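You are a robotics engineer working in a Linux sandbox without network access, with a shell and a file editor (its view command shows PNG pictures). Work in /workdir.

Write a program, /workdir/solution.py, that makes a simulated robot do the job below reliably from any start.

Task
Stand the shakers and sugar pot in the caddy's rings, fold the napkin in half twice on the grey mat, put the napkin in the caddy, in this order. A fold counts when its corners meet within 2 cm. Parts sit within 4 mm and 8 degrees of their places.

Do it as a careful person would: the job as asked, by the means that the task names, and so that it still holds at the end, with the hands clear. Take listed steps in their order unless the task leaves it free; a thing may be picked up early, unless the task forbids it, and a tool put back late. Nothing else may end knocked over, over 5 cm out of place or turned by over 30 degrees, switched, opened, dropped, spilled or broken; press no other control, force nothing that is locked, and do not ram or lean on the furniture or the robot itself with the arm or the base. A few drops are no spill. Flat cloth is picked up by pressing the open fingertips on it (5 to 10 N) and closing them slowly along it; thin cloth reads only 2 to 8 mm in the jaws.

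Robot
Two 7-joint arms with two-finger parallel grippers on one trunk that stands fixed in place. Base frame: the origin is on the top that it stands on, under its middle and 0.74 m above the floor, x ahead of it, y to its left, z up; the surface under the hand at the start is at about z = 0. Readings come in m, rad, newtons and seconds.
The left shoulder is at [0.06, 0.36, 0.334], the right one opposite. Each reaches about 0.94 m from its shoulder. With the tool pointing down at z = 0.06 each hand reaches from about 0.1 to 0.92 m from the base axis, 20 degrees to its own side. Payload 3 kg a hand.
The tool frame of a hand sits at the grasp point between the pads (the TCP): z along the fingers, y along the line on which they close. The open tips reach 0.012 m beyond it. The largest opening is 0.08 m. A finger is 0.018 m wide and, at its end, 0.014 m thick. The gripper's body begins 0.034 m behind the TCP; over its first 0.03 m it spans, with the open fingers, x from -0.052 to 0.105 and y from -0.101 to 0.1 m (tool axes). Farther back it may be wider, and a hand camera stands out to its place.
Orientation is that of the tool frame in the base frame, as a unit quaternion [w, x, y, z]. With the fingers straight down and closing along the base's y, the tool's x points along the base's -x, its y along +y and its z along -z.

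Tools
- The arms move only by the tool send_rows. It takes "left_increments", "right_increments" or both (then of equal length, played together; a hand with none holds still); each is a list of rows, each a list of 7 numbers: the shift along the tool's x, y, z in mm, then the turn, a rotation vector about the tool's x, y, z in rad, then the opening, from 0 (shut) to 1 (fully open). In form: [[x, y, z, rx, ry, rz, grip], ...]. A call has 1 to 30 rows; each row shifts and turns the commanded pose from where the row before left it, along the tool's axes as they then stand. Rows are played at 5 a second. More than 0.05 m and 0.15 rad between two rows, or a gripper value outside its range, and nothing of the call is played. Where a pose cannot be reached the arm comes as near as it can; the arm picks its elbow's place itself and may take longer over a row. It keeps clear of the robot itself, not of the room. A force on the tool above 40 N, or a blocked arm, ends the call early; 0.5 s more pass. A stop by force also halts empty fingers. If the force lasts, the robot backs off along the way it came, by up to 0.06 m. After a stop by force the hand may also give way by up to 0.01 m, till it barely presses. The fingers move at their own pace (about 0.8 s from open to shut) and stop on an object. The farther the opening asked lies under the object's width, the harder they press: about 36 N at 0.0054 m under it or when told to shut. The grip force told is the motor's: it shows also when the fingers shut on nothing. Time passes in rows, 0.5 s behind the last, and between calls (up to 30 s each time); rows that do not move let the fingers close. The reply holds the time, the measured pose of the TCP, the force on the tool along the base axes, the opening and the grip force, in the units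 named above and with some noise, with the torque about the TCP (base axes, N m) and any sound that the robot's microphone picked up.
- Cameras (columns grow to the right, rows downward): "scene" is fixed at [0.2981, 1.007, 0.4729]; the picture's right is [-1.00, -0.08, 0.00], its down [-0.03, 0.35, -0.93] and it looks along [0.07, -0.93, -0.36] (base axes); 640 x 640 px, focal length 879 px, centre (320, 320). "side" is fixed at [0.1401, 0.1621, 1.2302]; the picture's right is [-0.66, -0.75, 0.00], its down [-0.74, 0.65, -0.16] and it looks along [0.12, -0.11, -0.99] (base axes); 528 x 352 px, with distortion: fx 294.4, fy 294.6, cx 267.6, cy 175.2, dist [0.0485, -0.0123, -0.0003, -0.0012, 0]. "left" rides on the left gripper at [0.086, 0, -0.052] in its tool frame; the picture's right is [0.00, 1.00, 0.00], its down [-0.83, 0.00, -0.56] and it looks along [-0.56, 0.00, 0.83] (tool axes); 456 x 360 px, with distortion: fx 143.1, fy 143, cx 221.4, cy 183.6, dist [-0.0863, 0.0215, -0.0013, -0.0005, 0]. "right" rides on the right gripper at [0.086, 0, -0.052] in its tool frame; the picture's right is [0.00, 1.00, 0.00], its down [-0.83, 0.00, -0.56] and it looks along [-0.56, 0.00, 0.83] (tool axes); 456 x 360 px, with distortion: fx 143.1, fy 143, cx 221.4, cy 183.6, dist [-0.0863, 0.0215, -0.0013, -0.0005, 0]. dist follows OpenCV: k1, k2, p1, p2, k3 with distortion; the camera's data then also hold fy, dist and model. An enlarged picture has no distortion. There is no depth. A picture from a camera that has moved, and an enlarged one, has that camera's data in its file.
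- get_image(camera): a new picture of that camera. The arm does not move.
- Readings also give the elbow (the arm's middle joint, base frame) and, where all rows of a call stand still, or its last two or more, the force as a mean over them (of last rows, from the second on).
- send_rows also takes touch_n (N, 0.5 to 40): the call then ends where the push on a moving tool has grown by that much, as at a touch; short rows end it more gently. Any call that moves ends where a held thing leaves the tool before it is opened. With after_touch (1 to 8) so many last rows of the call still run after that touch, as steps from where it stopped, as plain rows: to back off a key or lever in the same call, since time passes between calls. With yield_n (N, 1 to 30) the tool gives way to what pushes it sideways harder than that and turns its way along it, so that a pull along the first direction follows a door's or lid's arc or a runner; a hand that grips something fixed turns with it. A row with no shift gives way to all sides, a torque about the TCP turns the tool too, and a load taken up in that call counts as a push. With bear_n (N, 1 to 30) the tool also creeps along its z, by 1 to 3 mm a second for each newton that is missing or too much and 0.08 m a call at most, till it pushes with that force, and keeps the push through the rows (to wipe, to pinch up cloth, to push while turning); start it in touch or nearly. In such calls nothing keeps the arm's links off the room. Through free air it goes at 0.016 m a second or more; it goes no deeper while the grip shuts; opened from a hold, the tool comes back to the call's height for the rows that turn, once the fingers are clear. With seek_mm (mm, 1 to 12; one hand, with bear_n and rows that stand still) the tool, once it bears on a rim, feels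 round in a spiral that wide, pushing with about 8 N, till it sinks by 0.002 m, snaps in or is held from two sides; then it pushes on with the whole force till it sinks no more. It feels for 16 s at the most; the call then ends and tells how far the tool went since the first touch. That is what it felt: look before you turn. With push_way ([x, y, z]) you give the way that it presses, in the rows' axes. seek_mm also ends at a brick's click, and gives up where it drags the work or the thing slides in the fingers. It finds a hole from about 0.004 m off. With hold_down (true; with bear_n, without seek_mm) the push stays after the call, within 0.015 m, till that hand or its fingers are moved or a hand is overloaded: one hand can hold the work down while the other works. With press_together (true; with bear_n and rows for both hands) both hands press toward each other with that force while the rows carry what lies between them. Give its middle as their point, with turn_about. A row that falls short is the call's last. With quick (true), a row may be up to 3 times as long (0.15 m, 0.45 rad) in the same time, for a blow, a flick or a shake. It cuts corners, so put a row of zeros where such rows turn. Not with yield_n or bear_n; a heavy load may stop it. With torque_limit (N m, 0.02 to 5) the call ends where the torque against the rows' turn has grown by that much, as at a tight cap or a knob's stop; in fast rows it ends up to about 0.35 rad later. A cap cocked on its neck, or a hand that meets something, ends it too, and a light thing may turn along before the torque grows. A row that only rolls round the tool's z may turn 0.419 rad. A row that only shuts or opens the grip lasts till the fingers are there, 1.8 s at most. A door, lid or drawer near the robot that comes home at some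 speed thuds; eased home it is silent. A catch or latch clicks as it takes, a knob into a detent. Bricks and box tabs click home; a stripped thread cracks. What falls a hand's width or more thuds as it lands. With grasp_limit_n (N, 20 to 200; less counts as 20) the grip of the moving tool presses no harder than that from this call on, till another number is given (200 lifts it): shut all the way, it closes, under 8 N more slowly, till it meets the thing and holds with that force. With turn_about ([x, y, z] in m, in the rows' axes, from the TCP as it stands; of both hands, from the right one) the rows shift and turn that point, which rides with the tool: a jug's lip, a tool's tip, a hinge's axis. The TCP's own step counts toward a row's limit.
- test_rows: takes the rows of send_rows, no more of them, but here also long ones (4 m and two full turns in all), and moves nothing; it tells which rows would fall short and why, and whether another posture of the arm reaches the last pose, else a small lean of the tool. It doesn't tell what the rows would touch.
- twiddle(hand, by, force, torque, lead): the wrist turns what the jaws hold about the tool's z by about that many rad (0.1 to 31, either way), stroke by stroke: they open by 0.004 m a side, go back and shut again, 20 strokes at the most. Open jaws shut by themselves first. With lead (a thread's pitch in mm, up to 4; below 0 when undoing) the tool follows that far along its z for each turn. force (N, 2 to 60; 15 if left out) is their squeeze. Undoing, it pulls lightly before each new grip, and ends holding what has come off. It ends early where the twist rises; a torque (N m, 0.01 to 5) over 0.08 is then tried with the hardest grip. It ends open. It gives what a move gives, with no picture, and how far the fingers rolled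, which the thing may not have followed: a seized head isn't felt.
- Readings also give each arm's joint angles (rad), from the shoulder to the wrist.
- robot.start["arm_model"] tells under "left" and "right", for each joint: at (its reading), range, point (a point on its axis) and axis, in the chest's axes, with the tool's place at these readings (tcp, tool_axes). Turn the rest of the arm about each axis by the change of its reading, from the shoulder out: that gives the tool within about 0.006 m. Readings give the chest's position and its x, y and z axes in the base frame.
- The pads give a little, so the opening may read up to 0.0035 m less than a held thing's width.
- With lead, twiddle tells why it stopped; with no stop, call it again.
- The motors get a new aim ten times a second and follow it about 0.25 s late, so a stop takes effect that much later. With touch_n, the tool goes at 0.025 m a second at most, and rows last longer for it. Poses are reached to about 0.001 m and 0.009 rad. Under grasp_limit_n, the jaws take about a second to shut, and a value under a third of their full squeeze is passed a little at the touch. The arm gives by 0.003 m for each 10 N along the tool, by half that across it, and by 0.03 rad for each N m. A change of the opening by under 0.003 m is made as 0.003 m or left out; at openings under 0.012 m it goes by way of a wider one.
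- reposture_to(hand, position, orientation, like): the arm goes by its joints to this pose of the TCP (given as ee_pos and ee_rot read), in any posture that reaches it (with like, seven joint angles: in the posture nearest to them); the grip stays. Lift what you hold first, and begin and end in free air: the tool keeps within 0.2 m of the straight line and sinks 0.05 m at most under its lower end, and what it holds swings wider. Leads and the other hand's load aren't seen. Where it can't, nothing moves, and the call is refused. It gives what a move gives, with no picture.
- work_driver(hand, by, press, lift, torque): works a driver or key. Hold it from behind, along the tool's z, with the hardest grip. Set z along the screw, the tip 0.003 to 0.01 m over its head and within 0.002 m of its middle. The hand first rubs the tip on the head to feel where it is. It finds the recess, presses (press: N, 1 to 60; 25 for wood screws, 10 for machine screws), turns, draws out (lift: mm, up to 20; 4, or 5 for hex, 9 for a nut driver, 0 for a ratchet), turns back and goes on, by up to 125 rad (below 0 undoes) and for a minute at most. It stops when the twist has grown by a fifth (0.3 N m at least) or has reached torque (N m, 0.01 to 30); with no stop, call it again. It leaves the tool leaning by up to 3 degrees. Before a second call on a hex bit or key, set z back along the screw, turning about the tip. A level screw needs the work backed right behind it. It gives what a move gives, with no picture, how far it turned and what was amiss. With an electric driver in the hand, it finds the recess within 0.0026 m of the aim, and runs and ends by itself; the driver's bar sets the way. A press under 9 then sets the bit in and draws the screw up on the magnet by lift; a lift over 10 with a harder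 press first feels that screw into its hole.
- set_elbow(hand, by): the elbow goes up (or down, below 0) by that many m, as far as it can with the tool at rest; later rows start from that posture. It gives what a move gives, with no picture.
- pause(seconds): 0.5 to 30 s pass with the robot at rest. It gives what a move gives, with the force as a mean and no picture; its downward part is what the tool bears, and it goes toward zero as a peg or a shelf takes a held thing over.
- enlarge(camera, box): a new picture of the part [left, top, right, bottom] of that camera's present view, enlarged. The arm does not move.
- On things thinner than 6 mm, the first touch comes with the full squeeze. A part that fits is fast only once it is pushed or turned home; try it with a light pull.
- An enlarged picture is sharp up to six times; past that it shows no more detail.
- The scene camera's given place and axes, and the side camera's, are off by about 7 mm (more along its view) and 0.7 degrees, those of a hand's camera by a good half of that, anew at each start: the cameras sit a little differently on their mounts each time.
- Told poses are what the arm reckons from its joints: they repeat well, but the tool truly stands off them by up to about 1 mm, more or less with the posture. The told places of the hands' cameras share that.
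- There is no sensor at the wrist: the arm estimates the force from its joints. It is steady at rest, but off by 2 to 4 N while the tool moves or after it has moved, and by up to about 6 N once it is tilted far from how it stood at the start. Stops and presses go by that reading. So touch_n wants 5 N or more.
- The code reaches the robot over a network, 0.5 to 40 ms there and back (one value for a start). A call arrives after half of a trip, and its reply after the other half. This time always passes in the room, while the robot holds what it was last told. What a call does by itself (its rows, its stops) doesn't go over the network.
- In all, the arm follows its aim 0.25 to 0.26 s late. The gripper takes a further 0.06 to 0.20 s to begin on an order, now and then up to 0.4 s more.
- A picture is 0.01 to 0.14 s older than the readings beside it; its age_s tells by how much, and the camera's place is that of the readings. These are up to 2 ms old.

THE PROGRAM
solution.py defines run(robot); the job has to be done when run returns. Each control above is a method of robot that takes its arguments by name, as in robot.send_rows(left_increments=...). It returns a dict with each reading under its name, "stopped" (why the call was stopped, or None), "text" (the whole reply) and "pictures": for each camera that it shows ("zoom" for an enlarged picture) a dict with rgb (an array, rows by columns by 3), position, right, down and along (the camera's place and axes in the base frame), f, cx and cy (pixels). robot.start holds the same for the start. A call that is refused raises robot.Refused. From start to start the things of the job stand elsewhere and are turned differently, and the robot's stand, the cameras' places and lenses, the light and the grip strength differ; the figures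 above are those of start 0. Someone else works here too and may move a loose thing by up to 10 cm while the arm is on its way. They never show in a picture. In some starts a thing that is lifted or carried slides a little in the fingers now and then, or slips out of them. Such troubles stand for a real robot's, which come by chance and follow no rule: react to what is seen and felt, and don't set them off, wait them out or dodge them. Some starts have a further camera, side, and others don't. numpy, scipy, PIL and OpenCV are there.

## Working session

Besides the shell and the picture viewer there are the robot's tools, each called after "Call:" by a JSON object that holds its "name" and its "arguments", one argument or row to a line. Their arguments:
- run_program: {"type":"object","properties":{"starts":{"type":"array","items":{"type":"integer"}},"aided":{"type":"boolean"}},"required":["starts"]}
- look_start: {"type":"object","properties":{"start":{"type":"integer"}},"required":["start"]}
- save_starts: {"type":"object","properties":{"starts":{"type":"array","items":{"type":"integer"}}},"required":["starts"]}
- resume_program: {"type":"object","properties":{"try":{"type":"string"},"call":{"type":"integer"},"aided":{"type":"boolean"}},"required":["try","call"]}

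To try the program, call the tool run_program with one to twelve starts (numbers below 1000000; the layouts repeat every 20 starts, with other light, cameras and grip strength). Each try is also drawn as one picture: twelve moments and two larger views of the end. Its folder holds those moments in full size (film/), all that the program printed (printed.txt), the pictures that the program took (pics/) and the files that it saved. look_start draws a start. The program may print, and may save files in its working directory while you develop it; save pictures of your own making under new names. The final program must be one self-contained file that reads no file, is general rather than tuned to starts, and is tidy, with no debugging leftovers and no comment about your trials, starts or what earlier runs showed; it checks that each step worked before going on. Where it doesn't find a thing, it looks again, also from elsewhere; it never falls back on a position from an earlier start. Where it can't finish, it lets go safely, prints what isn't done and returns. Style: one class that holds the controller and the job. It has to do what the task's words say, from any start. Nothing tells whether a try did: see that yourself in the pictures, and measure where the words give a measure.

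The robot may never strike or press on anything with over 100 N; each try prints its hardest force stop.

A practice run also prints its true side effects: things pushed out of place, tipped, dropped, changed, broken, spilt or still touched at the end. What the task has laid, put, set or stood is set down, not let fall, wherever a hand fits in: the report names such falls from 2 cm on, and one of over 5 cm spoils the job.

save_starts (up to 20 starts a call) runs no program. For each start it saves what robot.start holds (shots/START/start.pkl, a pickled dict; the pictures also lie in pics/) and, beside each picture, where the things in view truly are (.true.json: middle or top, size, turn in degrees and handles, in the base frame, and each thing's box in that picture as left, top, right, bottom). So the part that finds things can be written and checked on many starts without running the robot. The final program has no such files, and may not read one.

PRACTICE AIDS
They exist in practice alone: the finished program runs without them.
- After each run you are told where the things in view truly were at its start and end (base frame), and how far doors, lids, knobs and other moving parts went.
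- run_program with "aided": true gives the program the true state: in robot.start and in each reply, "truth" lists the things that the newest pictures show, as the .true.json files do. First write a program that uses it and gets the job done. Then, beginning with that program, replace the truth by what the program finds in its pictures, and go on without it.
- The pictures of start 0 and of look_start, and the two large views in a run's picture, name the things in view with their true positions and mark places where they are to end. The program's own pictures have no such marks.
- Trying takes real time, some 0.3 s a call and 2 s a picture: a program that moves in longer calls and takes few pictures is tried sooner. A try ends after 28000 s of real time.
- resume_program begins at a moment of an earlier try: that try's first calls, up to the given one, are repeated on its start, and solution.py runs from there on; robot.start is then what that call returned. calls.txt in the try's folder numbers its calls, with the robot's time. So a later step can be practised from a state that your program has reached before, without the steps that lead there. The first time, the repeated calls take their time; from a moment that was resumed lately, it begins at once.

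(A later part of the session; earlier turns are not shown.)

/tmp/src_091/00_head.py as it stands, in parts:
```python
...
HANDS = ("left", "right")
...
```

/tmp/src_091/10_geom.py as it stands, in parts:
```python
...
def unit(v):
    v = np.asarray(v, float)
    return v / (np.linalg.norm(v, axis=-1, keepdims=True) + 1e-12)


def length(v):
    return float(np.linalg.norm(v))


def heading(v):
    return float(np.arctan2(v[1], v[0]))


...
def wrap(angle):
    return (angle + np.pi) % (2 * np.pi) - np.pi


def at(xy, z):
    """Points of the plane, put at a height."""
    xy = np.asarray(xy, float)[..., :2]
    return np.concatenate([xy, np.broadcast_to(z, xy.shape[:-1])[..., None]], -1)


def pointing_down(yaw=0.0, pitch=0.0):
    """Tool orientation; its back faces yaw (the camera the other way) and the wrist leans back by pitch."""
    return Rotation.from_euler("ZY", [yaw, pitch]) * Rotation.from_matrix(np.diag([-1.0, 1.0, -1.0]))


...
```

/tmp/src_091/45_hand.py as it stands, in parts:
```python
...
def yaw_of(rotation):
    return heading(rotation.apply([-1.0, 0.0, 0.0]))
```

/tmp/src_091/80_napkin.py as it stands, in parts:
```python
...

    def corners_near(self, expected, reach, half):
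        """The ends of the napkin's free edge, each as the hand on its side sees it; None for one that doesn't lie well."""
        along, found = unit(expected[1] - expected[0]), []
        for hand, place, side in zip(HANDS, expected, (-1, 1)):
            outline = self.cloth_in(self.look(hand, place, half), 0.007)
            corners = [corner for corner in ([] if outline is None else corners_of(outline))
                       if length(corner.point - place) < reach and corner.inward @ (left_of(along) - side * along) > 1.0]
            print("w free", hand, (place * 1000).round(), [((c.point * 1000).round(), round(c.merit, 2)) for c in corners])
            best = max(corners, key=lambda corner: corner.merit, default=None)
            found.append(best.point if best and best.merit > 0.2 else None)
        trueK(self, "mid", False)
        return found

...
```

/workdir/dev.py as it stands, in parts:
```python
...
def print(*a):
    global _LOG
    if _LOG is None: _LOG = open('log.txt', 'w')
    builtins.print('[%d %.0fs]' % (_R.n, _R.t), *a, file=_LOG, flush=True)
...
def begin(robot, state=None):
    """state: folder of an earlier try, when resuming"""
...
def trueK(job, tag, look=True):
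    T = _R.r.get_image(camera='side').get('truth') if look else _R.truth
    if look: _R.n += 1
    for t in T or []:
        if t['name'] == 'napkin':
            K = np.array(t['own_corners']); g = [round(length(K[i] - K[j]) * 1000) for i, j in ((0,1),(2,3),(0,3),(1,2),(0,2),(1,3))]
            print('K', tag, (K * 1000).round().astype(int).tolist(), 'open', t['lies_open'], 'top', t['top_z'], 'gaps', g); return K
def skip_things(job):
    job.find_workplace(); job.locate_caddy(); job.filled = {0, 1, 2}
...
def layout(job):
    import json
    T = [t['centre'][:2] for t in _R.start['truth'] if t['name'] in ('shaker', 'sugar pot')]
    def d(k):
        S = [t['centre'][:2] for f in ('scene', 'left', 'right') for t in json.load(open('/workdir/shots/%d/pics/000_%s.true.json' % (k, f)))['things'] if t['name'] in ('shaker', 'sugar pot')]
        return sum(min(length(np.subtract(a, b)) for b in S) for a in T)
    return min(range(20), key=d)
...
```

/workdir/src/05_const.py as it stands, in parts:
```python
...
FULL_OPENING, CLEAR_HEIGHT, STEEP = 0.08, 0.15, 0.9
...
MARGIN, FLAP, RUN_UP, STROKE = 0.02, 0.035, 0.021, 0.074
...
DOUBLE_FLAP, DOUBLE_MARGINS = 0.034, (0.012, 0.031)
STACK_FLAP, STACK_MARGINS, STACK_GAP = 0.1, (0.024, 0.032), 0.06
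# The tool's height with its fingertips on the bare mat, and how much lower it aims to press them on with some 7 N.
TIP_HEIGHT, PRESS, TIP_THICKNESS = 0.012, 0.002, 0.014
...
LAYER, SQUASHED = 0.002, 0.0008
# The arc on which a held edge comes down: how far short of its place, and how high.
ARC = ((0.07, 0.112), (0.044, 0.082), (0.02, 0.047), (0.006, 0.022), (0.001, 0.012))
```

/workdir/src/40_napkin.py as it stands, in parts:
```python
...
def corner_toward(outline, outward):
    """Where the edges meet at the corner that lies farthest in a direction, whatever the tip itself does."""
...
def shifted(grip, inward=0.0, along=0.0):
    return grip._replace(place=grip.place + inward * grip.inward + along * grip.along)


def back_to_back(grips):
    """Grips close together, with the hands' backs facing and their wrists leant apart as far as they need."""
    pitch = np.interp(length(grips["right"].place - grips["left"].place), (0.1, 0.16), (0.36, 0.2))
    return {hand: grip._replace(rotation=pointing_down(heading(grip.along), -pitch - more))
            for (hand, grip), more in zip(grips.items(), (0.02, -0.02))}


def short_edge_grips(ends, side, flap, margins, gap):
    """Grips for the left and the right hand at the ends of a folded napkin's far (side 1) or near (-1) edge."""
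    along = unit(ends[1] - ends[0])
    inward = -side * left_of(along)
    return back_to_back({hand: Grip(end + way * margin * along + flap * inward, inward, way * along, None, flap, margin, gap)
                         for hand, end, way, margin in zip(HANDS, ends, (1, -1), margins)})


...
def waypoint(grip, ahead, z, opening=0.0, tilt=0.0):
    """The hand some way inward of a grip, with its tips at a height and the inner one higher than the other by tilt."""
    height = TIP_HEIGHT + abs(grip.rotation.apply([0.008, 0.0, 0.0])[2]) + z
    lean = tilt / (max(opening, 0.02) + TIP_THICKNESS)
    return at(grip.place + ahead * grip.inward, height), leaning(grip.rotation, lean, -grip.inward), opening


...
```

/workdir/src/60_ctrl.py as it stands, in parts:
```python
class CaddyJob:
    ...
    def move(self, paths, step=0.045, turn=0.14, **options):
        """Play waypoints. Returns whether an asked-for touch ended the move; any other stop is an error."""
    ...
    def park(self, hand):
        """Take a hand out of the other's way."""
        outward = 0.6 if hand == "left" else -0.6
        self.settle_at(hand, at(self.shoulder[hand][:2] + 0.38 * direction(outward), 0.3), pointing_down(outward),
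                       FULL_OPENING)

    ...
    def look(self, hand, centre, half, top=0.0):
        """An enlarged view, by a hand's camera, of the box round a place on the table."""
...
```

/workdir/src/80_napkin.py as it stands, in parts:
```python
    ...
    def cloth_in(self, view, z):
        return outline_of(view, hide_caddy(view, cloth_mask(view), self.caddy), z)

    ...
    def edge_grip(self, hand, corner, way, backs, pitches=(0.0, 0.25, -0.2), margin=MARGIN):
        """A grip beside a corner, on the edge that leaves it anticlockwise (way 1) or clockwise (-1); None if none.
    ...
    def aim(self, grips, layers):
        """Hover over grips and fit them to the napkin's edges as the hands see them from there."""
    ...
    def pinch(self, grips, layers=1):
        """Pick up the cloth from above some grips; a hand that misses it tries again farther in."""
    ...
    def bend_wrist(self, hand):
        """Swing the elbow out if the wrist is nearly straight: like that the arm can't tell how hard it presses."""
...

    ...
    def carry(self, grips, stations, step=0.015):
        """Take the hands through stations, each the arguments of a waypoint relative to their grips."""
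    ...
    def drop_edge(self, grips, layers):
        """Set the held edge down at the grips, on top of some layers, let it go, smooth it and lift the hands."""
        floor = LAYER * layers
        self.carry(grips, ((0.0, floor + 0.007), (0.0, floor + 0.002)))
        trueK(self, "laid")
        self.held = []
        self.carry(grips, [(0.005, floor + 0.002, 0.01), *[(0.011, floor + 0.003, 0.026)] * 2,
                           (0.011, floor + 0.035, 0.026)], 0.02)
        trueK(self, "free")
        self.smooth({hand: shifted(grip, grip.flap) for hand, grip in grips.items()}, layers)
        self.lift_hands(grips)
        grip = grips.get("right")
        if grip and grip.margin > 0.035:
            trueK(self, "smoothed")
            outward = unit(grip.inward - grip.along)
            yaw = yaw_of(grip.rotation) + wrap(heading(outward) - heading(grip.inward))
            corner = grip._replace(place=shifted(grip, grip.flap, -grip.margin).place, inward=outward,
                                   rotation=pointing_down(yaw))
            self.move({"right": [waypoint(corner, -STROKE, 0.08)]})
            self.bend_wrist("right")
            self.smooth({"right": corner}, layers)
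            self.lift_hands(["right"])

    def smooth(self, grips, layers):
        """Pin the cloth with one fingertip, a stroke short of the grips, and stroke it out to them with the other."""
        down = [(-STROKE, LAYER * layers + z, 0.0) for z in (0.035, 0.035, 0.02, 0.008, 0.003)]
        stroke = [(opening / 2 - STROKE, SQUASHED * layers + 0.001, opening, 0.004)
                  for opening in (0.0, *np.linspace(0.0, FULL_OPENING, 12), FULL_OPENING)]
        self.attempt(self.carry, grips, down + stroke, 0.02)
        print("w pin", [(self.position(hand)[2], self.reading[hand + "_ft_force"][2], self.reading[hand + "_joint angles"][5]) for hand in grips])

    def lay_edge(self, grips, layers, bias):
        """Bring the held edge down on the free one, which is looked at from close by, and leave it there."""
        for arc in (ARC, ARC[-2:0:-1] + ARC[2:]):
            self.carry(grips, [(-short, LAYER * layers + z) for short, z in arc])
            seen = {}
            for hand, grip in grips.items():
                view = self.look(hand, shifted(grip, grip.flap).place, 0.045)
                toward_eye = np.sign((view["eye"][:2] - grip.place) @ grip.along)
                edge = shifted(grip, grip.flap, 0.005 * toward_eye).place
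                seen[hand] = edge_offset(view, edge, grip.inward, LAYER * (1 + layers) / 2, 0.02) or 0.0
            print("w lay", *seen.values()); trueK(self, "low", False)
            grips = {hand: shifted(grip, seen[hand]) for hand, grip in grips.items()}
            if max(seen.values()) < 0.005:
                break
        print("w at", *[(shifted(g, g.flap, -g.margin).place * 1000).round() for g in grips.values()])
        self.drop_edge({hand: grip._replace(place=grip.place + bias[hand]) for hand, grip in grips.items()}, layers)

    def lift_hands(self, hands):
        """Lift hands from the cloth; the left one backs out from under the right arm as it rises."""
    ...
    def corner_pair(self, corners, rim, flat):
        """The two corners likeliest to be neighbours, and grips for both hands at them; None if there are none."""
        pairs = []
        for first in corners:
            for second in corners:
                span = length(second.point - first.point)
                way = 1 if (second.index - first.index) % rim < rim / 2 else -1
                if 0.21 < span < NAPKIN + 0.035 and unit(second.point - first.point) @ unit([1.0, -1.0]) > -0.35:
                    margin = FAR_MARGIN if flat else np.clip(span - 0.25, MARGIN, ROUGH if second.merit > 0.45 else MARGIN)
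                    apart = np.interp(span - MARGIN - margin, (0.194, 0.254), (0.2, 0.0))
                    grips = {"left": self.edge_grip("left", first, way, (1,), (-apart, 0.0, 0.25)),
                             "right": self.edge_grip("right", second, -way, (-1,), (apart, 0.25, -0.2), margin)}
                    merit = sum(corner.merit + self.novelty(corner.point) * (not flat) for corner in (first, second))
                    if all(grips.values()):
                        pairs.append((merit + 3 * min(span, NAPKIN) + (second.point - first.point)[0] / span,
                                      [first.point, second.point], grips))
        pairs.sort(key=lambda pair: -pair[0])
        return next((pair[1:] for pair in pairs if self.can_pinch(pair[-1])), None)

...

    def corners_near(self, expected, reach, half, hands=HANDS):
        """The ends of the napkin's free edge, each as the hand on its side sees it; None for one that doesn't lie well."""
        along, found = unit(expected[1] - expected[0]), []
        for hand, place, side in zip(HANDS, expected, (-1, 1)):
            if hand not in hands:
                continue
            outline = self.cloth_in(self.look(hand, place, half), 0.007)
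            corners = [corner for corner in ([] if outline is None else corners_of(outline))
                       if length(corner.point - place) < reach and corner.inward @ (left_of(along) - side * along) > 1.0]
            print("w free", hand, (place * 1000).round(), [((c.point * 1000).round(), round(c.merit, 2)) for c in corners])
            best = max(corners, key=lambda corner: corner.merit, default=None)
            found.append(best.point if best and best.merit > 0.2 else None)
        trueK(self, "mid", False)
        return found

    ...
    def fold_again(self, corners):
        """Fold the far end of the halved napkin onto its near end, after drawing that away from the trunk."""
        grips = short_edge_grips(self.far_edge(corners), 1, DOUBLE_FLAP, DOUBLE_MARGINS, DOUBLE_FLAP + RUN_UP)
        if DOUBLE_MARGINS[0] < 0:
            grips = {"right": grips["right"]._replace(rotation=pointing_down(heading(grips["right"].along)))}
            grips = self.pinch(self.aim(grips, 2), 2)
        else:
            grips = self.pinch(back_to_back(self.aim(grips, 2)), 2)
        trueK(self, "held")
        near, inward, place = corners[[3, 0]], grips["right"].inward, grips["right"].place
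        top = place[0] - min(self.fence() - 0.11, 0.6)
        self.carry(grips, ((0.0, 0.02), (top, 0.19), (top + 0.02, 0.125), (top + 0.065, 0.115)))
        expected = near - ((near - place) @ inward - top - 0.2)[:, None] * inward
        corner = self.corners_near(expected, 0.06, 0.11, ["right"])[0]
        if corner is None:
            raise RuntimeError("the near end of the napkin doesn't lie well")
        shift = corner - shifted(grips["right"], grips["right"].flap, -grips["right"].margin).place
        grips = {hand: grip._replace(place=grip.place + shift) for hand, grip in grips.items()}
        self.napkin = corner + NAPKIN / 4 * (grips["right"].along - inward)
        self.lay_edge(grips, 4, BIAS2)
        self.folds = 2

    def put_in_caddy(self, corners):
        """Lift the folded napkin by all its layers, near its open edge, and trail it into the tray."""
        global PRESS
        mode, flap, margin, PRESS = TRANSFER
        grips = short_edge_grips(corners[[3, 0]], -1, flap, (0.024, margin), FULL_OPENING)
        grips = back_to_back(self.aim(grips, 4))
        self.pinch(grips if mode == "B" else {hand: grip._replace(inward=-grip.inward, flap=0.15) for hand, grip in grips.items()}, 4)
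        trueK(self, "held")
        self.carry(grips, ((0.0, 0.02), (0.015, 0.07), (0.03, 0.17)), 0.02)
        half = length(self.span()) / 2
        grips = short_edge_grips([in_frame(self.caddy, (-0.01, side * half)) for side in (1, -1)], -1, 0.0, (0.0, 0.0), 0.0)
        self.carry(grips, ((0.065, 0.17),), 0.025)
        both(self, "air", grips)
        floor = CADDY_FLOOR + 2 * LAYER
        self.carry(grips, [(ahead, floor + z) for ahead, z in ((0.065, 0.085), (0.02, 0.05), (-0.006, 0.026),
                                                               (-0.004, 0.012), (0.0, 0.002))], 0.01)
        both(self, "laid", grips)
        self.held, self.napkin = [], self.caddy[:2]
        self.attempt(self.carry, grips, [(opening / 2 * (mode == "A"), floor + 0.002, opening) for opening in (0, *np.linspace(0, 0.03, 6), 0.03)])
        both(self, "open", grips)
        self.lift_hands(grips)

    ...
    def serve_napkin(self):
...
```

```bash
cd /workdir && cat src/70_stand.py && cat st.py s1.py s2.py k5.py rv.py sv.py
```

```text
    # ------------------------------------------------------------ the shakers and the pot

    def locate_caddy(self):
        for centre in ((0.42, 0.1), (0.42, 0.28), (0.42, -0.08)):
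            view = self.look_from_above("right", np.array(centre), 0.36)
            rough = find_caddy(view)
            if rough is None:
                continue
            caddy, match = fit_caddy(self.look("right", in_frame(rough, (-0.03, 0.0)), 0.17, CADDY_TOP), rough, 0.01, 0.05)
            if match > 0.58:
                self.caddy = caddy
                return
        raise RuntimeError("the caddy wasn't found")

    def ring_place(self, ring):
        return in_frame(self.caddy, RINGS[ring][1])

    def seated(self, ring):
        return Thing(RINGS[ring][0], self.ring_place(ring), None, CADDY_FLOOR)

    def fence(self):
        """How far ahead the hands may go: little beyond the mat and the caddy."""
        return max(rectangle(self.mat)[:, 0].max(), self.caddy[0] + TRAY_HALF) + 0.05

    def survey(self):
        """Find the shakers and the pot that aren't in the rings yet."""
        wanted = [kind for ring, (kind, _, _) in enumerate(RINGS) if ring not in self.filled]
        views = []
        for hand, centre, shift in SURVEY_POSES:
            self.park(OTHER[hand])
            views.append(self.look_from_above(hand, np.array(centre), 0.25, shift, pitch=0.45, top=THING_TOP))
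            if len(views) > 1:
                self.loose = find_things(views, wanted, [self.ring_place(ring) for ring in self.filled])
                if len(self.loose) == len(wanted):
                    return

    def posts(self, taken):
        """What a hand must keep clear of: the robot's own parts, the caddy and the things but for one."""
        posts = [(0.0, 0.0, 0.08, 0.0, 0.14)]
        posts += [(*self.ring_place(ring), bore + RING_WALL, 0.0, CADDY_TOP) for ring, (_, _, bore) in enumerate(RINGS)]
        rim = rectangle((*self.caddy, *[2 * TRAY_HALF - 0.01] * 2))
        posts += [(*point, 0.007, 0.0, CADDY_TOP) for a, b in zip(rim, np.roll(rim, 1, 0))
                  for point in np.linspace(a, b, 14, endpoint=False)]
        for x, y, z in self.shoulder.values():
            posts += [(x, y, 0.075, 0.0, z), (x, y, 0.13, z - 0.07, z + 0.1)]
        for thing in self.loose + [self.seated(ring) for ring in self.filled]:
            radius = THINGS[thing.kind]["radius"]
            if thing is not taken and thing.yaw is None:
                posts.append((*thing.place, radius, 0.0, THING_TOP + thing.floor))
            elif thing is not taken:
                posts += [(*thing.place + k * direction(thing.yaw), radius, 0.0, 2 * radius) for k in (-0.035, 0.0, 0.01)]
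        return posts

    def hand_yaws(self, hand, position, pitch, opening, posts, yaws=None):
        """Those of some yaws with which a hand can go to a place along its fingers, as (merit, yaw)."""
        points, fence, options = hand_points(opening), self.fence(), []
        for yaw in np.arange(24) * np.pi / 12 if yaws is None else yaws:
            rotation = pointing_down(yaw, pitch)
            if all(self.reaches(hand, backed_off(position, rotation, back), rotation) for back in (0, 0.1)):
                passed = [backed_off(position, rotation, back) + rotation.apply(points) for back in (0, 0.03, 0.06, 0.1)]
                room = clearance(np.concatenate(passed), posts, fence)
                if room > 0.002:
                    turn = abs(wrap(yaw - self.bearing(hand, position)))
                    options.append((min(room, 0.012) + 0.1 * min(room, 0.04) - 0.0012 * turn, yaw))
        return options

    def side_spot(self):
        return self.mat[:2] + [0.03, 0.1]

    def goals(self, hand, thing, pitch, yaw, posts):
        """Where a thing, taken with this pitch and yaw, can be put next, as (merit, thing as put, tool rotation).

        A standing thing goes into a ring. A fallen one is stood up on the mat if it is held steeply enough,
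        else laid there so that it can be.
        """
        opening = 2 * THINGS[thing.kind]["radius"] + 0.014
        if thing.yaw is None:
            ends = [(-0.002 * ring, self.seated(ring), pitch) for ring in range(len(RINGS))
                    if RINGS[ring][0] == thing.kind and ring not in self.filled]
        else:
            upright = Thing(thing.kind, self.side_spot(), None, 0.0)
            ends = [(0.05, upright, pitch - np.pi / 2) if pitch == STEEP else (0.0, upright._replace(yaw=0.0), pitch)]
        goals = []
        for bonus, put, last_pitch in ends:
            for merit, last_yaw in self.hand_yaws(hand, hold_point(put), last_pitch, opening, posts):
                if put.yaw is not None:
                    put = put._replace(yaw=thing.yaw + last_yaw - yaw)
                    merit += 0.01 * np.sin(put.yaw)
                goals.append((merit + bonus, put, pointing_down(last_yaw, last_pitch)))
        return sorted(goals, key=lambda goal: -goal[0])[:2]

    def carrying_way(self, hand, thing, taking, goal, posts):
        """The lowest way, to above a goal, on which hand and load pass over the napkin and clear all else."""
        grasp, shape = hold_point(thing), THINGS[thing.kind]
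        load = [girdle(thing, UP, shape["radius"], z, np.arange(8) * np.pi / 4)[0] for z in (0.0, 0.035, 0.07)]
        points = np.r_[hand_points(2 * shape["radius"]), taking.inv().apply(np.concatenate(load) - grasp)]
        for height in max(grasp[2], goal[0][2] - CADDY_FLOOR) + np.array([0.048, 0.07, 0.095]):
            for short in (0.0, 0.09):
                way = self.route(hand, (grasp, taking), (goal[0] - [short, 0.0, 0.0], goal[1]), height)[:3]
                way += [(at(goal[0], height), goal[1])] * bool(short)
                if clearance(swept(points, way), posts, self.fence()) > 0.006:
                    return way
        return None

    def plan_transfer(self, thing):
        """A hand, its rotation, its way and the thing as put down, for moving a thing; None if there are none."""
        posts, grasp, plans = self.posts(thing), hold_point(thing), []
        opening = 2 * THINGS[thing.kind]["radius"] + 0.026
        if thing.yaw is None:
            grips = [(pitch, None) for pitch in (0.0, 0.2, -0.2, -0.4, -0.6)]
        else:
            grips = [(pitch, [yaw]) for pitch in (0.0, 0.3, 0.6, -0.2) for yaw in (thing.yaw, thing.yaw + np.pi)]
            grips.append((STEEP, [thing.yaw]))
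        for hand in HANDS:
            for pitch, yaws in grips:
                options = self.hand_yaws(hand, grasp, pitch, opening, posts, yaws)
                for gain, put, setting in self.goals(hand, thing, pitch, options[0][1], posts) if options else ():
                    plans += [(merit + gain - 0.006 * abs(pitch), hand, pointing_down(yaw, pitch), put, setting)
                              for merit, yaw in options]
        for _, hand, taking, put, setting in sorted(plans, key=lambda plan: -plan[0])[:60]:
            goal = (hold_point(put), setting)
            way = self.carrying_way(hand, thing, taking, goal, posts)
            if way:
                self.park(OTHER[hand])
                coming = self.route(hand, self.pose(hand), (backed_off(grasp, taking), taking), CLEAR_HEIGHT)
                if self.feasible({hand: coming + [(grasp,)] + way + [goal, (backed_off(*goal),)]}):
                    return hand, taking, way, put
        return None

    def inspect(self, hand, thing, rotation):
        """The thing's pose as seen from where the hand is about to take it."""
        self.travel(hand, backed_off(hold_point(thing), rotation), rotation, 2 * THINGS[thing.kind]["radius"] + 0.026)
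        seen, edges, band = fit_thing([self.look(hand, thing.place, 0.07, THING_TOP)], thing, 0.045, ANY_YAW)
        print("inspect", seen, edges, band)
        if edges[0] < 0.56 or edges[0] + band[0] < 0.72:
            raise RuntimeError(f"the {thing.kind} isn't where it was")
        return seen

    def take_thing(self, hand, thing, rotation):
        grasp, diameter = hold_point(thing), 2 * THINGS[thing.kind]["radius"]
        if thing.yaw is not None:
            rotation = Rotation.from_euler("z", wrap(2 * (thing.yaw - yaw_of(rotation))) / 2) * rotation
            grasp = grasp + 0.002 * UP
        self.move({hand: [(backed_off(grasp, rotation, 0.05), rotation)]})
        if self.move({hand: [(grasp,)]}, touch_n=9) and length(self.position(hand) - grasp) > 0.012:
            raise RuntimeError(f"the hand met something on its way to the {thing.kind}")
        self.set_opening({hand: 0.0}, grasp_limit_n=40)
        if abs(self.width(hand) - diameter) > 0.007:
            raise RuntimeError(f"the {thing.kind} wasn't caught")
        self.held = [hand]

    def let_go(self, hand):
        self.set_opening({hand: min(FULL_OPENING, self.width(hand) + 0.016)})
        self.held = []
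        self.move({hand: [(backed_off(*self.pose(hand), 0.05),), (backed_off(*self.pose(hand)),)]}, 0.025)

    def put_in_ring(self, hand, ring):
        kind, height = RINGS[ring][0], hold_point(self.seated(ring))[2]
        self.check_caddy(hand, 0.005)
        self.move({hand: [(at(self.ring_place(ring), height + CADDY_TOP + 0.006),)]}, 0.02)
        self.lower(hand, height - 0.008)
        if self.position(hand)[2] > height + 0.013:
            self.move({hand: [(None,)] * 2}, bear_n=8, seek_mm=7)
        elif self.position(hand)[2] > height + 0.003:
            self.lower(hand, height - 0.004, 10)
        print("depth", self.position(hand)[2] - height)
        if self.position(hand)[2] > height + 0.013:
            raise RuntimeError(f"the {kind} didn't go into its ring")
        self.let_go(hand)
        if not self.check_caddy(hand, 0.005) or not self.ring_holds(hand, ring):
            self.caddy = None
            raise RuntimeError(f"the {kind} doesn't stand in its ring")
        self.filled.add(ring)

    def check_caddy(self, hand, reach):
        """Refine the caddy's pose from where the hand is; whether it is seen there."""
        view = self.look(hand, in_frame(self.caddy, (-0.11, 0.0)), np.array([0.08, 0.13]), CADDY_TOP)
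        caddy, match = fit_caddy(view, self.caddy, reach, 0.016)
        print("caddy", caddy, match)
        if match > 0.56:
            self.caddy = caddy
        return match > 0.56

    def ring_holds(self, hand, ring):
        thing = self.seated(ring)
        seen, edges, _ = fit_thing([self.look(hand, thing.place, 0.05, THING_TOP)], thing, 0.008)
        print("seated", seen.place - thing.place, edges)
        return edges[0] > 0.6 and length(seen.place - thing.place) < 0.005

    def move_one_thing(self):
        """Take the next loose thing a stage further: onto its foot, or into a ring."""
        for thing in sorted(self.loose, key=lambda thing: (length(thing.place - self.side_spot()) > 0.08,
                                                           thing.kind, -thing.place[0])):
            plan = self.plan_transfer(thing)
            if plan:
                break
        else:
            raise RuntimeError("no way to take the shakers or the pot was found")
        hand, taking, way, put = plan
        print("plan", thing, hand, round(yaw_of(taking), 2), way[0][0][2].round(3), len(way), put)
        seen = self.inspect(hand, thing, taking)
        self.loose = [seen if other is thing else other for other in self.loose]
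        if (length(seen.place - thing.place) > 0.01 or (seen.yaw is None) != (thing.yaw is None)
                or (seen.yaw is not None and abs(wrap(seen.yaw - thing.yaw)) > 0.3)):
            return
        self.take_thing(hand, seen, taking)
        self.loose = [other for other in self.loose if other is not seen]
        self.move({hand: [(at(self.position(hand), way[0][0][2]),), *way[1:], (hold_point(put) + 0.04 * UP,)]}, 0.022)
        if put.floor:
            self.put_in_ring(hand, min(range(len(RINGS)), key=lambda ring: length(self.ring_place(ring) - put.place)))
        else:
            self.lower(hand, hold_point(put)[2] - 0.01)
            self.let_go(hand)
            self.loose.append(put)

    def stand_things(self):
        troubles = 0
        for _ in range(30):
            try:
                if self.caddy is None:
                    self.locate_caddy()
                if len(self.filled) == len(RINGS):
                    return
                if not self.loose:
                    self.survey()
                self.move_one_thing()
            except RuntimeError as trouble:
                print(trouble)
                troubles += 1
                self.loose = []
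                self.withdraw()
                if troubles > 6:
                    break
        raise RuntimeError("the shakers and the pot aren't all in their rings")

    def withdraw(self):
        """After a trouble: set down what is still held, on the mat if that can be reached, and lift the hands."""
        hands, self.held = self.held, []
        for hand in (hand for hand in hands if self.width(hand) > 0.02):
            spot = self.side_spot()
            self.attempt(self.move, {hand: [(backed_off(*self.pose(hand), 0.03),)]})
            self.attempt(self.travel, hand, at(spot, 0.1), self.rotation(hand), step=0.022)
            self.attempt(self.lower, hand, 0.012)
        for hand in HANDS:
            if self.position(hand)[2] < CLEAR_HEIGHT - 0.01:
                self.attempt(self.let_go, hand)
        for hand in sorted(HANDS, key=lambda hand: self.position(hand)[1] * (1 if hand == "right" else -1)):
            self.attempt(self.park, hand)

# st.py run: one line per start: pinch 1 (corner-tcp L,R) | fold 1 (B-A, C-D) | pinch 2 | fold 2 (B,C,D - A) | tray
import sys,glob,re,ast,numpy as np
f=lambda v:'(%d %d %d)'%tuple(np.round(v))
for d in sorted(glob.glob(f'/workdir/runs/{sys.argv[1]}'+'*'),key=lambda d:(d[:17],int(d.split('start')[1]))):
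    L=open(d+'/log.txt').read().split('\n'); E=[]; s=d[23:]; tcp=None
    for l in L:
        m=re.search(r'K (\w+) (\[\[.*\]\])',l)
        if m: E.append((m.group(1),np.array(ast.literal_eval(m.group(2))),tcp))
        if '] tcp ' in l: tcp=np.array(ast.literal_eval(l.split('tcp ')[1]))*1000
        if '] VAR' in l: s+=' '+re.sub(r'0\.0|[(), ]+',' ',l.split('VAR')[1]).replace('  ',' ').strip()+':'
    tags=[e[0] for e in E]; s+=' n%d'%tags.count('seen0')
    if 'seen1' in tags:
        i=len(tags)-1-tags[::-1].index('seen1'); h=max(j for j in range(i) if tags[j]=='held'); K,T=E[h][1:]
        B=np.argmin(np.linalg.norm(K-T[0],axis=1)); C=np.argmin(np.linalg.norm(K-T[1],axis=1)); A,D=sorted(set(range(4))-{B,C},key=lambda j:E[i][1][j,0])[:2]
        if '-p' in sys.argv: s+=' p'+f(K[B]-T[0])+f(K[C]-T[1])
        K=E[i][1]; s+=' F1'+f(K[B]-K[A])+f(K[C]-K[D])
        for t,K,T in E[i+1:]:
            sp=np.linalg.norm(K[:,None]-K,axis=2).max()
            if t=='held' and '-p' in sys.argv and sp>200: s+=' p'+f(K[C]-T[1])+f(K[D]-T[1])
            if t=='seen2': s+=' |'+''.join(f(K[j]-K[A]) for j in (B,C,D))+' %d'%sp
    tr=[l.split('Trouble:')[1][:60] for l in L if 'Trouble' in l]
    print(s,*(['T%d'%len(tr),tr[-1]] if tr else []))
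# s1.py run: fold 1 release, y of corners relative to aimed edge
import sys,glob,re,ast,numpy as np
for d in sorted(glob.glob(f'/workdir/runs/{sys.argv[1]}'+'*'),key=lambda d:(d[:17],int(d.split('start')[1]))):
    L=open(d+'/log.txt').read().split('\n'); E=[]
    for l in L:
        m=re.search(r'K (\w+) (\[\[.*\]\])',l)
        if m: E.append((m.group(1),np.array(ast.literal_eval(m.group(2)))))
        if '] w at' in l: E.append(('at',np.array([float(x) for x in re.findall(r'-?\d+\.',l.split('w at')[1])]).reshape(-1,2)))
    tags=[e[0] for e in E]
    if 'seen1' not in tags: continue
    i=tags.index('seen1'); j=max(k for k in range(i) if tags[k]=='mid'); K=E[j][1]
    lo=np.argsort(K[:,2]); A,D=sorted(lo[:2],key=lambda k:K[k,0]); B,C=sorted(lo[2:],key=lambda k:K[k,0])
    T=[e[1] for e in E[j:i] if e[0]=='at'][0]; s='%3s'%d[23:]
    for name,c,t in (('A',A,T[0]),('B',B,T[0]),('D',D,T[1]),('C',C,T[1])):
        s+=' '+name+':'+' '.join('%d/%d'%(e[1][c,1]-t[1],e[1][c,2]) for e in E[j:i+1] if e[0] in (('mid','laid','free','seen1') if name in 'AD' else ('laid','free','seen1')))
    print(s,[l.split('VAR')[1].split(')')[0] for l in L if 'VAR' in l])
# s2.py run: fold 2 error budget: aim-C, aim-D | at-A, at-B | final C-at, D-at, A moved
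import sys,glob,re,ast,numpy as np
f=lambda v:'(%s)'%' '.join('%3d'%x for x in np.round(v))
for d in sorted(sum([glob.glob(f'/workdir/runs/{a}*') for a in sys.argv[1:]],[]),key=lambda d:(d[:17],int(d.split('start')[1]))):
    L=open(d+'/log.txt').read().split('\n'); E=[]
    for l in L:
        m=re.search(r'K (\w+) (\[\[.*\]\])',l)
        if m: E.append((m.group(1),np.array(ast.literal_eval(m.group(2)))))
        for t in ('at','aim'):
            if '] w %s '%t in l: E.append((t,np.array([float(x) for x in re.findall(r'-?\d+\.',l.split('w '+t)[1])]).reshape(-1,2)))
    tags=[e[0] for e in E]
    if 'seen2' not in tags: continue
    i=tags.index('seen2'); last=lambda t:[e[1] for e in E[:i] if e[0]==t][-1]
    K=last('aimed'); o=np.argsort(K[:,0]); K1=[e[1] for e in E[:tags.index('seen1')] if e[0]=='mid'][-1]
    A,B=sorted(o[:2],key=lambda k:K1[k,2]); D,C=sorted(o[2:],key=lambda k:K1[k,2])
    aim=last('aim')[-1]; at=last('at')[-1]; low=last('low'); F=E[i][1]; mv=(F[A]+F[B]-low[A]-low[B])[:2]/2
    if np.ptp(F,axis=0).max()>60: continue
    print(d[14:17],'%2s'%d[23:],'C,D-aim',f(K[C]-[*aim,0]),f(K[D]-[*aim,0]),'A,B-at',f(low[A]-[*at,0]),f(low[B]-[*at,0]),'moved',f(mv),'C,D-at',f(F[C]-[*at+mv,0]),f(F[D]-[*at+mv,0]))
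# k5.py run [from-tag]: compact trace from the last clean pinch on
import sys,glob,re,ast,numpy as np
pre=sys.argv[1]; first=sys.argv[2] if len(sys.argv)>2 else 'KEEP'; last=sys.argv[3] if len(sys.argv)>3 else 'zzz'
for d in sorted(glob.glob(f'/workdir/runs/{pre}')):
    print(d[14:]); on=False
    for l in open(d+'/log.txt'):
        on=on or first in l
        if not on: continue
        m=re.search(r'K (\w+) (\[\[.*\]\])',l)
        if m:
            K=np.array(ast.literal_eval(m.group(2))); print(' %-5s'%m.group(1),*['(%d %d %d)'%tuple(k) for k in K])
        elif re.search(r'\] (aim|press|w |tray|Trouble|STOP)|>>|Error',l):
            t=re.sub(r'np.float64|array|[()\[\]]','',l.split(']',1)[-1].strip()); t=re.sub(r'-?0\.\d{4,}|-?\d\.\d+e-\d+',lambda m:'%.1f'%(float(m.group())*1000),t); print('   ',re.sub(r' +',' ',t).replace('.,',',').replace('. ',' ')[:130])
        if last in l: break
from lib import *
import re
# rv.py cols size tag[:k] runs... : raw picture logged just before the k-th (default last) line 'K tag'
cols,size=int(sys.argv[1]),int(sys.argv[2]); ims=[]
for run in sorted(sum([glob.glob('/workdir/runs/'+a) for a in sys.argv[4:]],[]),key=lambda d:(d[:17],int(d.split('start')[1]))):
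    run=run.split('/')[-1]; L=open(f'/workdir/runs/{run}/log.txt').read().split('\n')
    for spec in sys.argv[3].split(','):
        tag,k,back=(spec.split(':')+['-1','1'][len(spec.split(':'))-1:])
        idx=[i for i,l in enumerate(L) if 'K '+tag in l]
        if not idx: ims.append(np.zeros((9,9,3),np.uint8)); continue
        n=[int(re.match(r'\[(\d+)',l).group(1)) for l in L[:idx[int(k)]] if '   pic ' in l][-int(back)]
        v=P(run,n); im=np.uint8(v['rgb']).copy()
        m=cloth_mask(v); ys,xs=np.nonzero(largest_blob(m))
        for t in v['picture'].get('truth') or []:
            if t['name']=='napkin':
                for j,p in enumerate(project(v,np.array(t['own_corners']))): cv2.circle(im,tuple(np.int32(np.clip(p,-999,9999))),max(2,im.shape[0]//150),[(255,0,255),(255,0,0),(0,0,255),(0,160,0)][j],-1)
        if len(xs): im=im[max(0,ys.min()-12):ys.max()+12,max(0,xs.min()-12):xs.max()+12]
        s=size/max(im.shape[:2]); im=cv2.resize(im,None,fx=s,fy=s,interpolation=cv2.INTER_AREA)
        cv2.putText(im,run[9:]+':%d'%n,(3,12),0,.45,(255,255,255)); ims.append(im)
save(ims,cols)
from lib import *
import re
# sv.py cols size first runs...: every 'K seen' picture from the first-th on, a row per run
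cols,size,first=map(int,sys.argv[1:4]); ims=[]
for run in sorted(sum([glob.glob('/workdir/runs/'+a) for a in sys.argv[4:]],[]),key=lambda d:(d[:17],int(d.split('start')[1]))):
    run=run.split('/')[-1]; L=open(f'/workdir/runs/{run}/log.txt').read().split('\n'); row=[]
    for i in [i for i,l in enumerate(L) if 'K seen' in l][first:first+cols]:
        n=[int(re.match(r'\[(\d+)',l).group(1)) for l in L[:i] if '   pic ' in l][-1]
        v=P(run,n); im=np.uint8(v['rgb']).copy(); ys,xs=np.nonzero(largest_blob(cloth_mask(v)))
        for t in v['picture'].get('truth') or []:
            if t['name']=='napkin':
                for j,p in enumerate(project(v,np.array(t['own_corners']))): cv2.circle(im,tuple(np.int32(np.clip(p,-999,9999))),max(2,im.shape[0]//150),[(255,0,255),(255,0,0),(0,0,255),(0,160,0)][j],-1)
        im=im[max(0,ys.min()-12):ys.max()+12,max(0,xs.min()-12):xs.max()+12]
        s=size/max(im.shape[:2]); im=cv2.resize(im,None,fx=s,fy=s,interpolation=cv2.INTER_AREA)
        cv2.putText(im,run[9:]+':%d'%n,(3,12),0,.45,(255,255,255)); row.append(im)
    ims+=row+[np.zeros((9,9,3),np.uint8)]*((cols-len(row))%(cols//2 if len(sys.argv)>99 else cols))
save(ims,cols*(2 if cols<7 else 1))
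```

```bash
cd /workdir && cp -r src /tmp/src_093 && python3 - <<'E'
import re
p='src/05_const.py'; s=open(p).read()
s=s.replace('''ARC = ((0.07, 0.112), (0.044, 0.082), (0.02, 0.047), (0.006, 0.022), (0.001, 0.012))''','''ARC = ((0.07, 0.112), (0.046, 0.082), (0.028, 0.047))
ROLL = ((0.019, 0.026), (0.016, 0.022), (0.008, 0.019), (0.004, 0.015), (0.001, 0.01))''')
s=s.replace('''STACK_FLAP, STACK_MARGINS, STACK_GAP = 0.1, (0.024, 0.032), 0.06
''','''FOLD_MARGINS = (0.02, 0.045)
''')
open(p,'w').write(s)
p='src/80_napkin.py'; s=open(p).read()
s=s.replace('''        grip = grips.get("right")
        if grip and grip.margin > 0.035:
            trueK(self, "smoothed")
            outward = unit(grip.inward - grip.along)
            yaw = yaw_of(grip.rotation) + wrap(heading(outward) - heading(grip.inward))
            corner = grip._replace(place=shifted(grip, grip.flap, -grip.margin).place, inward=outward,
                                   rotation=pointing_down(yaw))
            self.move({"right": [waypoint(corner, -STROKE, 0.08)]})
            self.bend_wrist("right")
            self.smooth({"right": corner}, layers)
            self.lift_hands(["right"])
''','''        trueK(self, "smoothed")
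        for hand, grip in sorted(grips.items(), reverse=True):
            if grip.margin > 0.03:
                outward = unit(grip.inward - grip.along)
                yaw = yaw_of(grip.rotation) + wrap(heading(outward) - heading(grip.inward))
                corner = grip._replace(place=shifted(grip, grip.flap, -grip.margin).place, inward=outward,
                                       rotation=pointing_down(yaw))
                if hand == "left":
                    self.park("right")
                self.move({hand: [(at(waypoint(corner, -STROKE, 0.08)[0], 0.14), corner.rotation), waypoint(corner, -STROKE, 0.08)]})
                self.bend_wrist(hand)
                self.smooth({hand: corner}, layers)
                self.lift_hands([hand])
''')
s=s.replace('''        for arc in (ARC, ARC[-2:0:-1] + ARC[2:]):''','''        for arc in (ARC, ARC[1:]):''')
s=s.replace('''        self.drop_edge({hand: grip._replace(place=grip.place + bias[hand]) for hand, grip in grips.items()}, layers)''','''        grips = {hand: grip._replace(place=grip.place + bias[hand]) for hand, grip in grips.items()}
        self.carry(grips, [(-short, LAYER * layers + z) for short, z in ROLL])
        self.drop_edge(grips, layers)''')
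s=s.replace('''                    margin = FAR_MARGIN if flat else np.clip(span - 0.25, MARGIN, ROUGH if second.merit > 0.45 else MARGIN)
                    apart = np.interp(span - MARGIN - margin, (0.194, 0.254), (0.2, 0.0))
                    grips = {"left": self.edge_grip("left", first, way, (1,), (-apart, 0.0, 0.25)),
                             "right": self.edge_grip("right", second, -way, (-1,), (apart, 0.25, -0.2), margin)}''','''                    near, far = FOLD_MARGINS if flat else (MARGIN, MARGIN)
                    apart = np.interp(span - near - far, (0.194, 0.254), (0.2, 0.0))
                    grips = {"left": self.edge_grip("left", first, way, (1,), (-apart, 0.0, 0.25), near),
                             "right": self.edge_grip("right", second, -way, (-1,), (apart, 0.25, -0.2), far)}''')
s=s.replace('''        if DOUBLE_MARGINS[0] < 0:
            grips = {"right": grips["right"]._replace(rotation=pointing_down(heading(grips["right"].along)))}
            grips = self.pinch(self.aim(grips, 2), 2)
        else:
            grips = self.pinch(back_to_back(self.aim(grips, 2)), 2)
''','''        grips = self.pinch(back_to_back(self.aim(grips, 2)), 2)
''')
s=s.replace('''        corner = self.corners_near(expected, 0.06, 0.11, ["right"])[0]
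        if corner is None:
            raise RuntimeError("the near end of the napkin doesn't lie well")
''','''        outline = self.cloth_in(self.look("right", expected[1], 0.11), 0.005)
        corner = None if outline is None else corner_toward(outline, inward - grips["right"].along)
        trueK(self, "mid", False)
        if corner is None or length(corner - expected[1]) > 0.07:
            raise RuntimeError("the near end of the napkin doesn't lie well")
''')
s=s.replace('''    def corners_near(self, expected, reach, half, hands=HANDS):''','''    def corners_near(self, expected, reach, half):''').replace('''            if hand not in hands:
                continue
''','')
s=s.replace('''        global PRESS
        mode, flap, margin, PRESS = TRANSFER
        grips = short_edge_grips(corners[[3, 0]], -1, flap, (0.024, margin), FULL_OPENING)
        grips = back_to_back(self.aim(grips, 4))
        self.pinch(grips if mode == "B" else {hand: grip._replace(inward=-grip.inward, flap=0.15) for hand, grip in grips.items()}, 4)''','''        global PRESS
        flap, margin, PRESS = TRANSFER
        grips = short_edge_grips(corners[[3, 0]], -1, flap, (0.024, margin), FULL_OPENING)
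        grips = back_to_back(self.aim(grips, 4))
        self.pinch({hand: grip._replace(inward=-grip.inward, flap=0.15) for hand, grip in grips.items()}, 4)''')
s=s.replace('opening / 2 * (mode == "A")','opening / 2')
open(p,'w').write(s)
E
cat > e.py <<'E'
@guarded
def run(robot):
    global FOLD_MARGINS, DOUBLE_FLAP, DOUBLE_MARGINS, TRANSFER, BIAS1, BIAS2
    job = begin(robot); k = [0, 2, 3, 4, 5, 6, 7, 8, 9, 10, 11, 12].index(layout(job))
    BIAS1 = {"left": np.array([-.002, -.002]), "right": np.array([-.002, .003])}; BIAS2 = {h: np.array([-.004, 0.0]) for h in HANDS}
    FOLD_MARGINS = ((.02, .045), (.04, .045))[k % 2]; DOUBLE_FLAP, DOUBLE_MARGINS = .036, ((.012, .033), (.008, .046))[k // 2 % 2]; TRANSFER = (.018, .018, .004); print("VAR", FOLD_MARGINS[0], DOUBLE_MARGINS[1])
    skip_things(job); job.serve_napkin()
E
sh mk.sh
```

```text
(no output)
```

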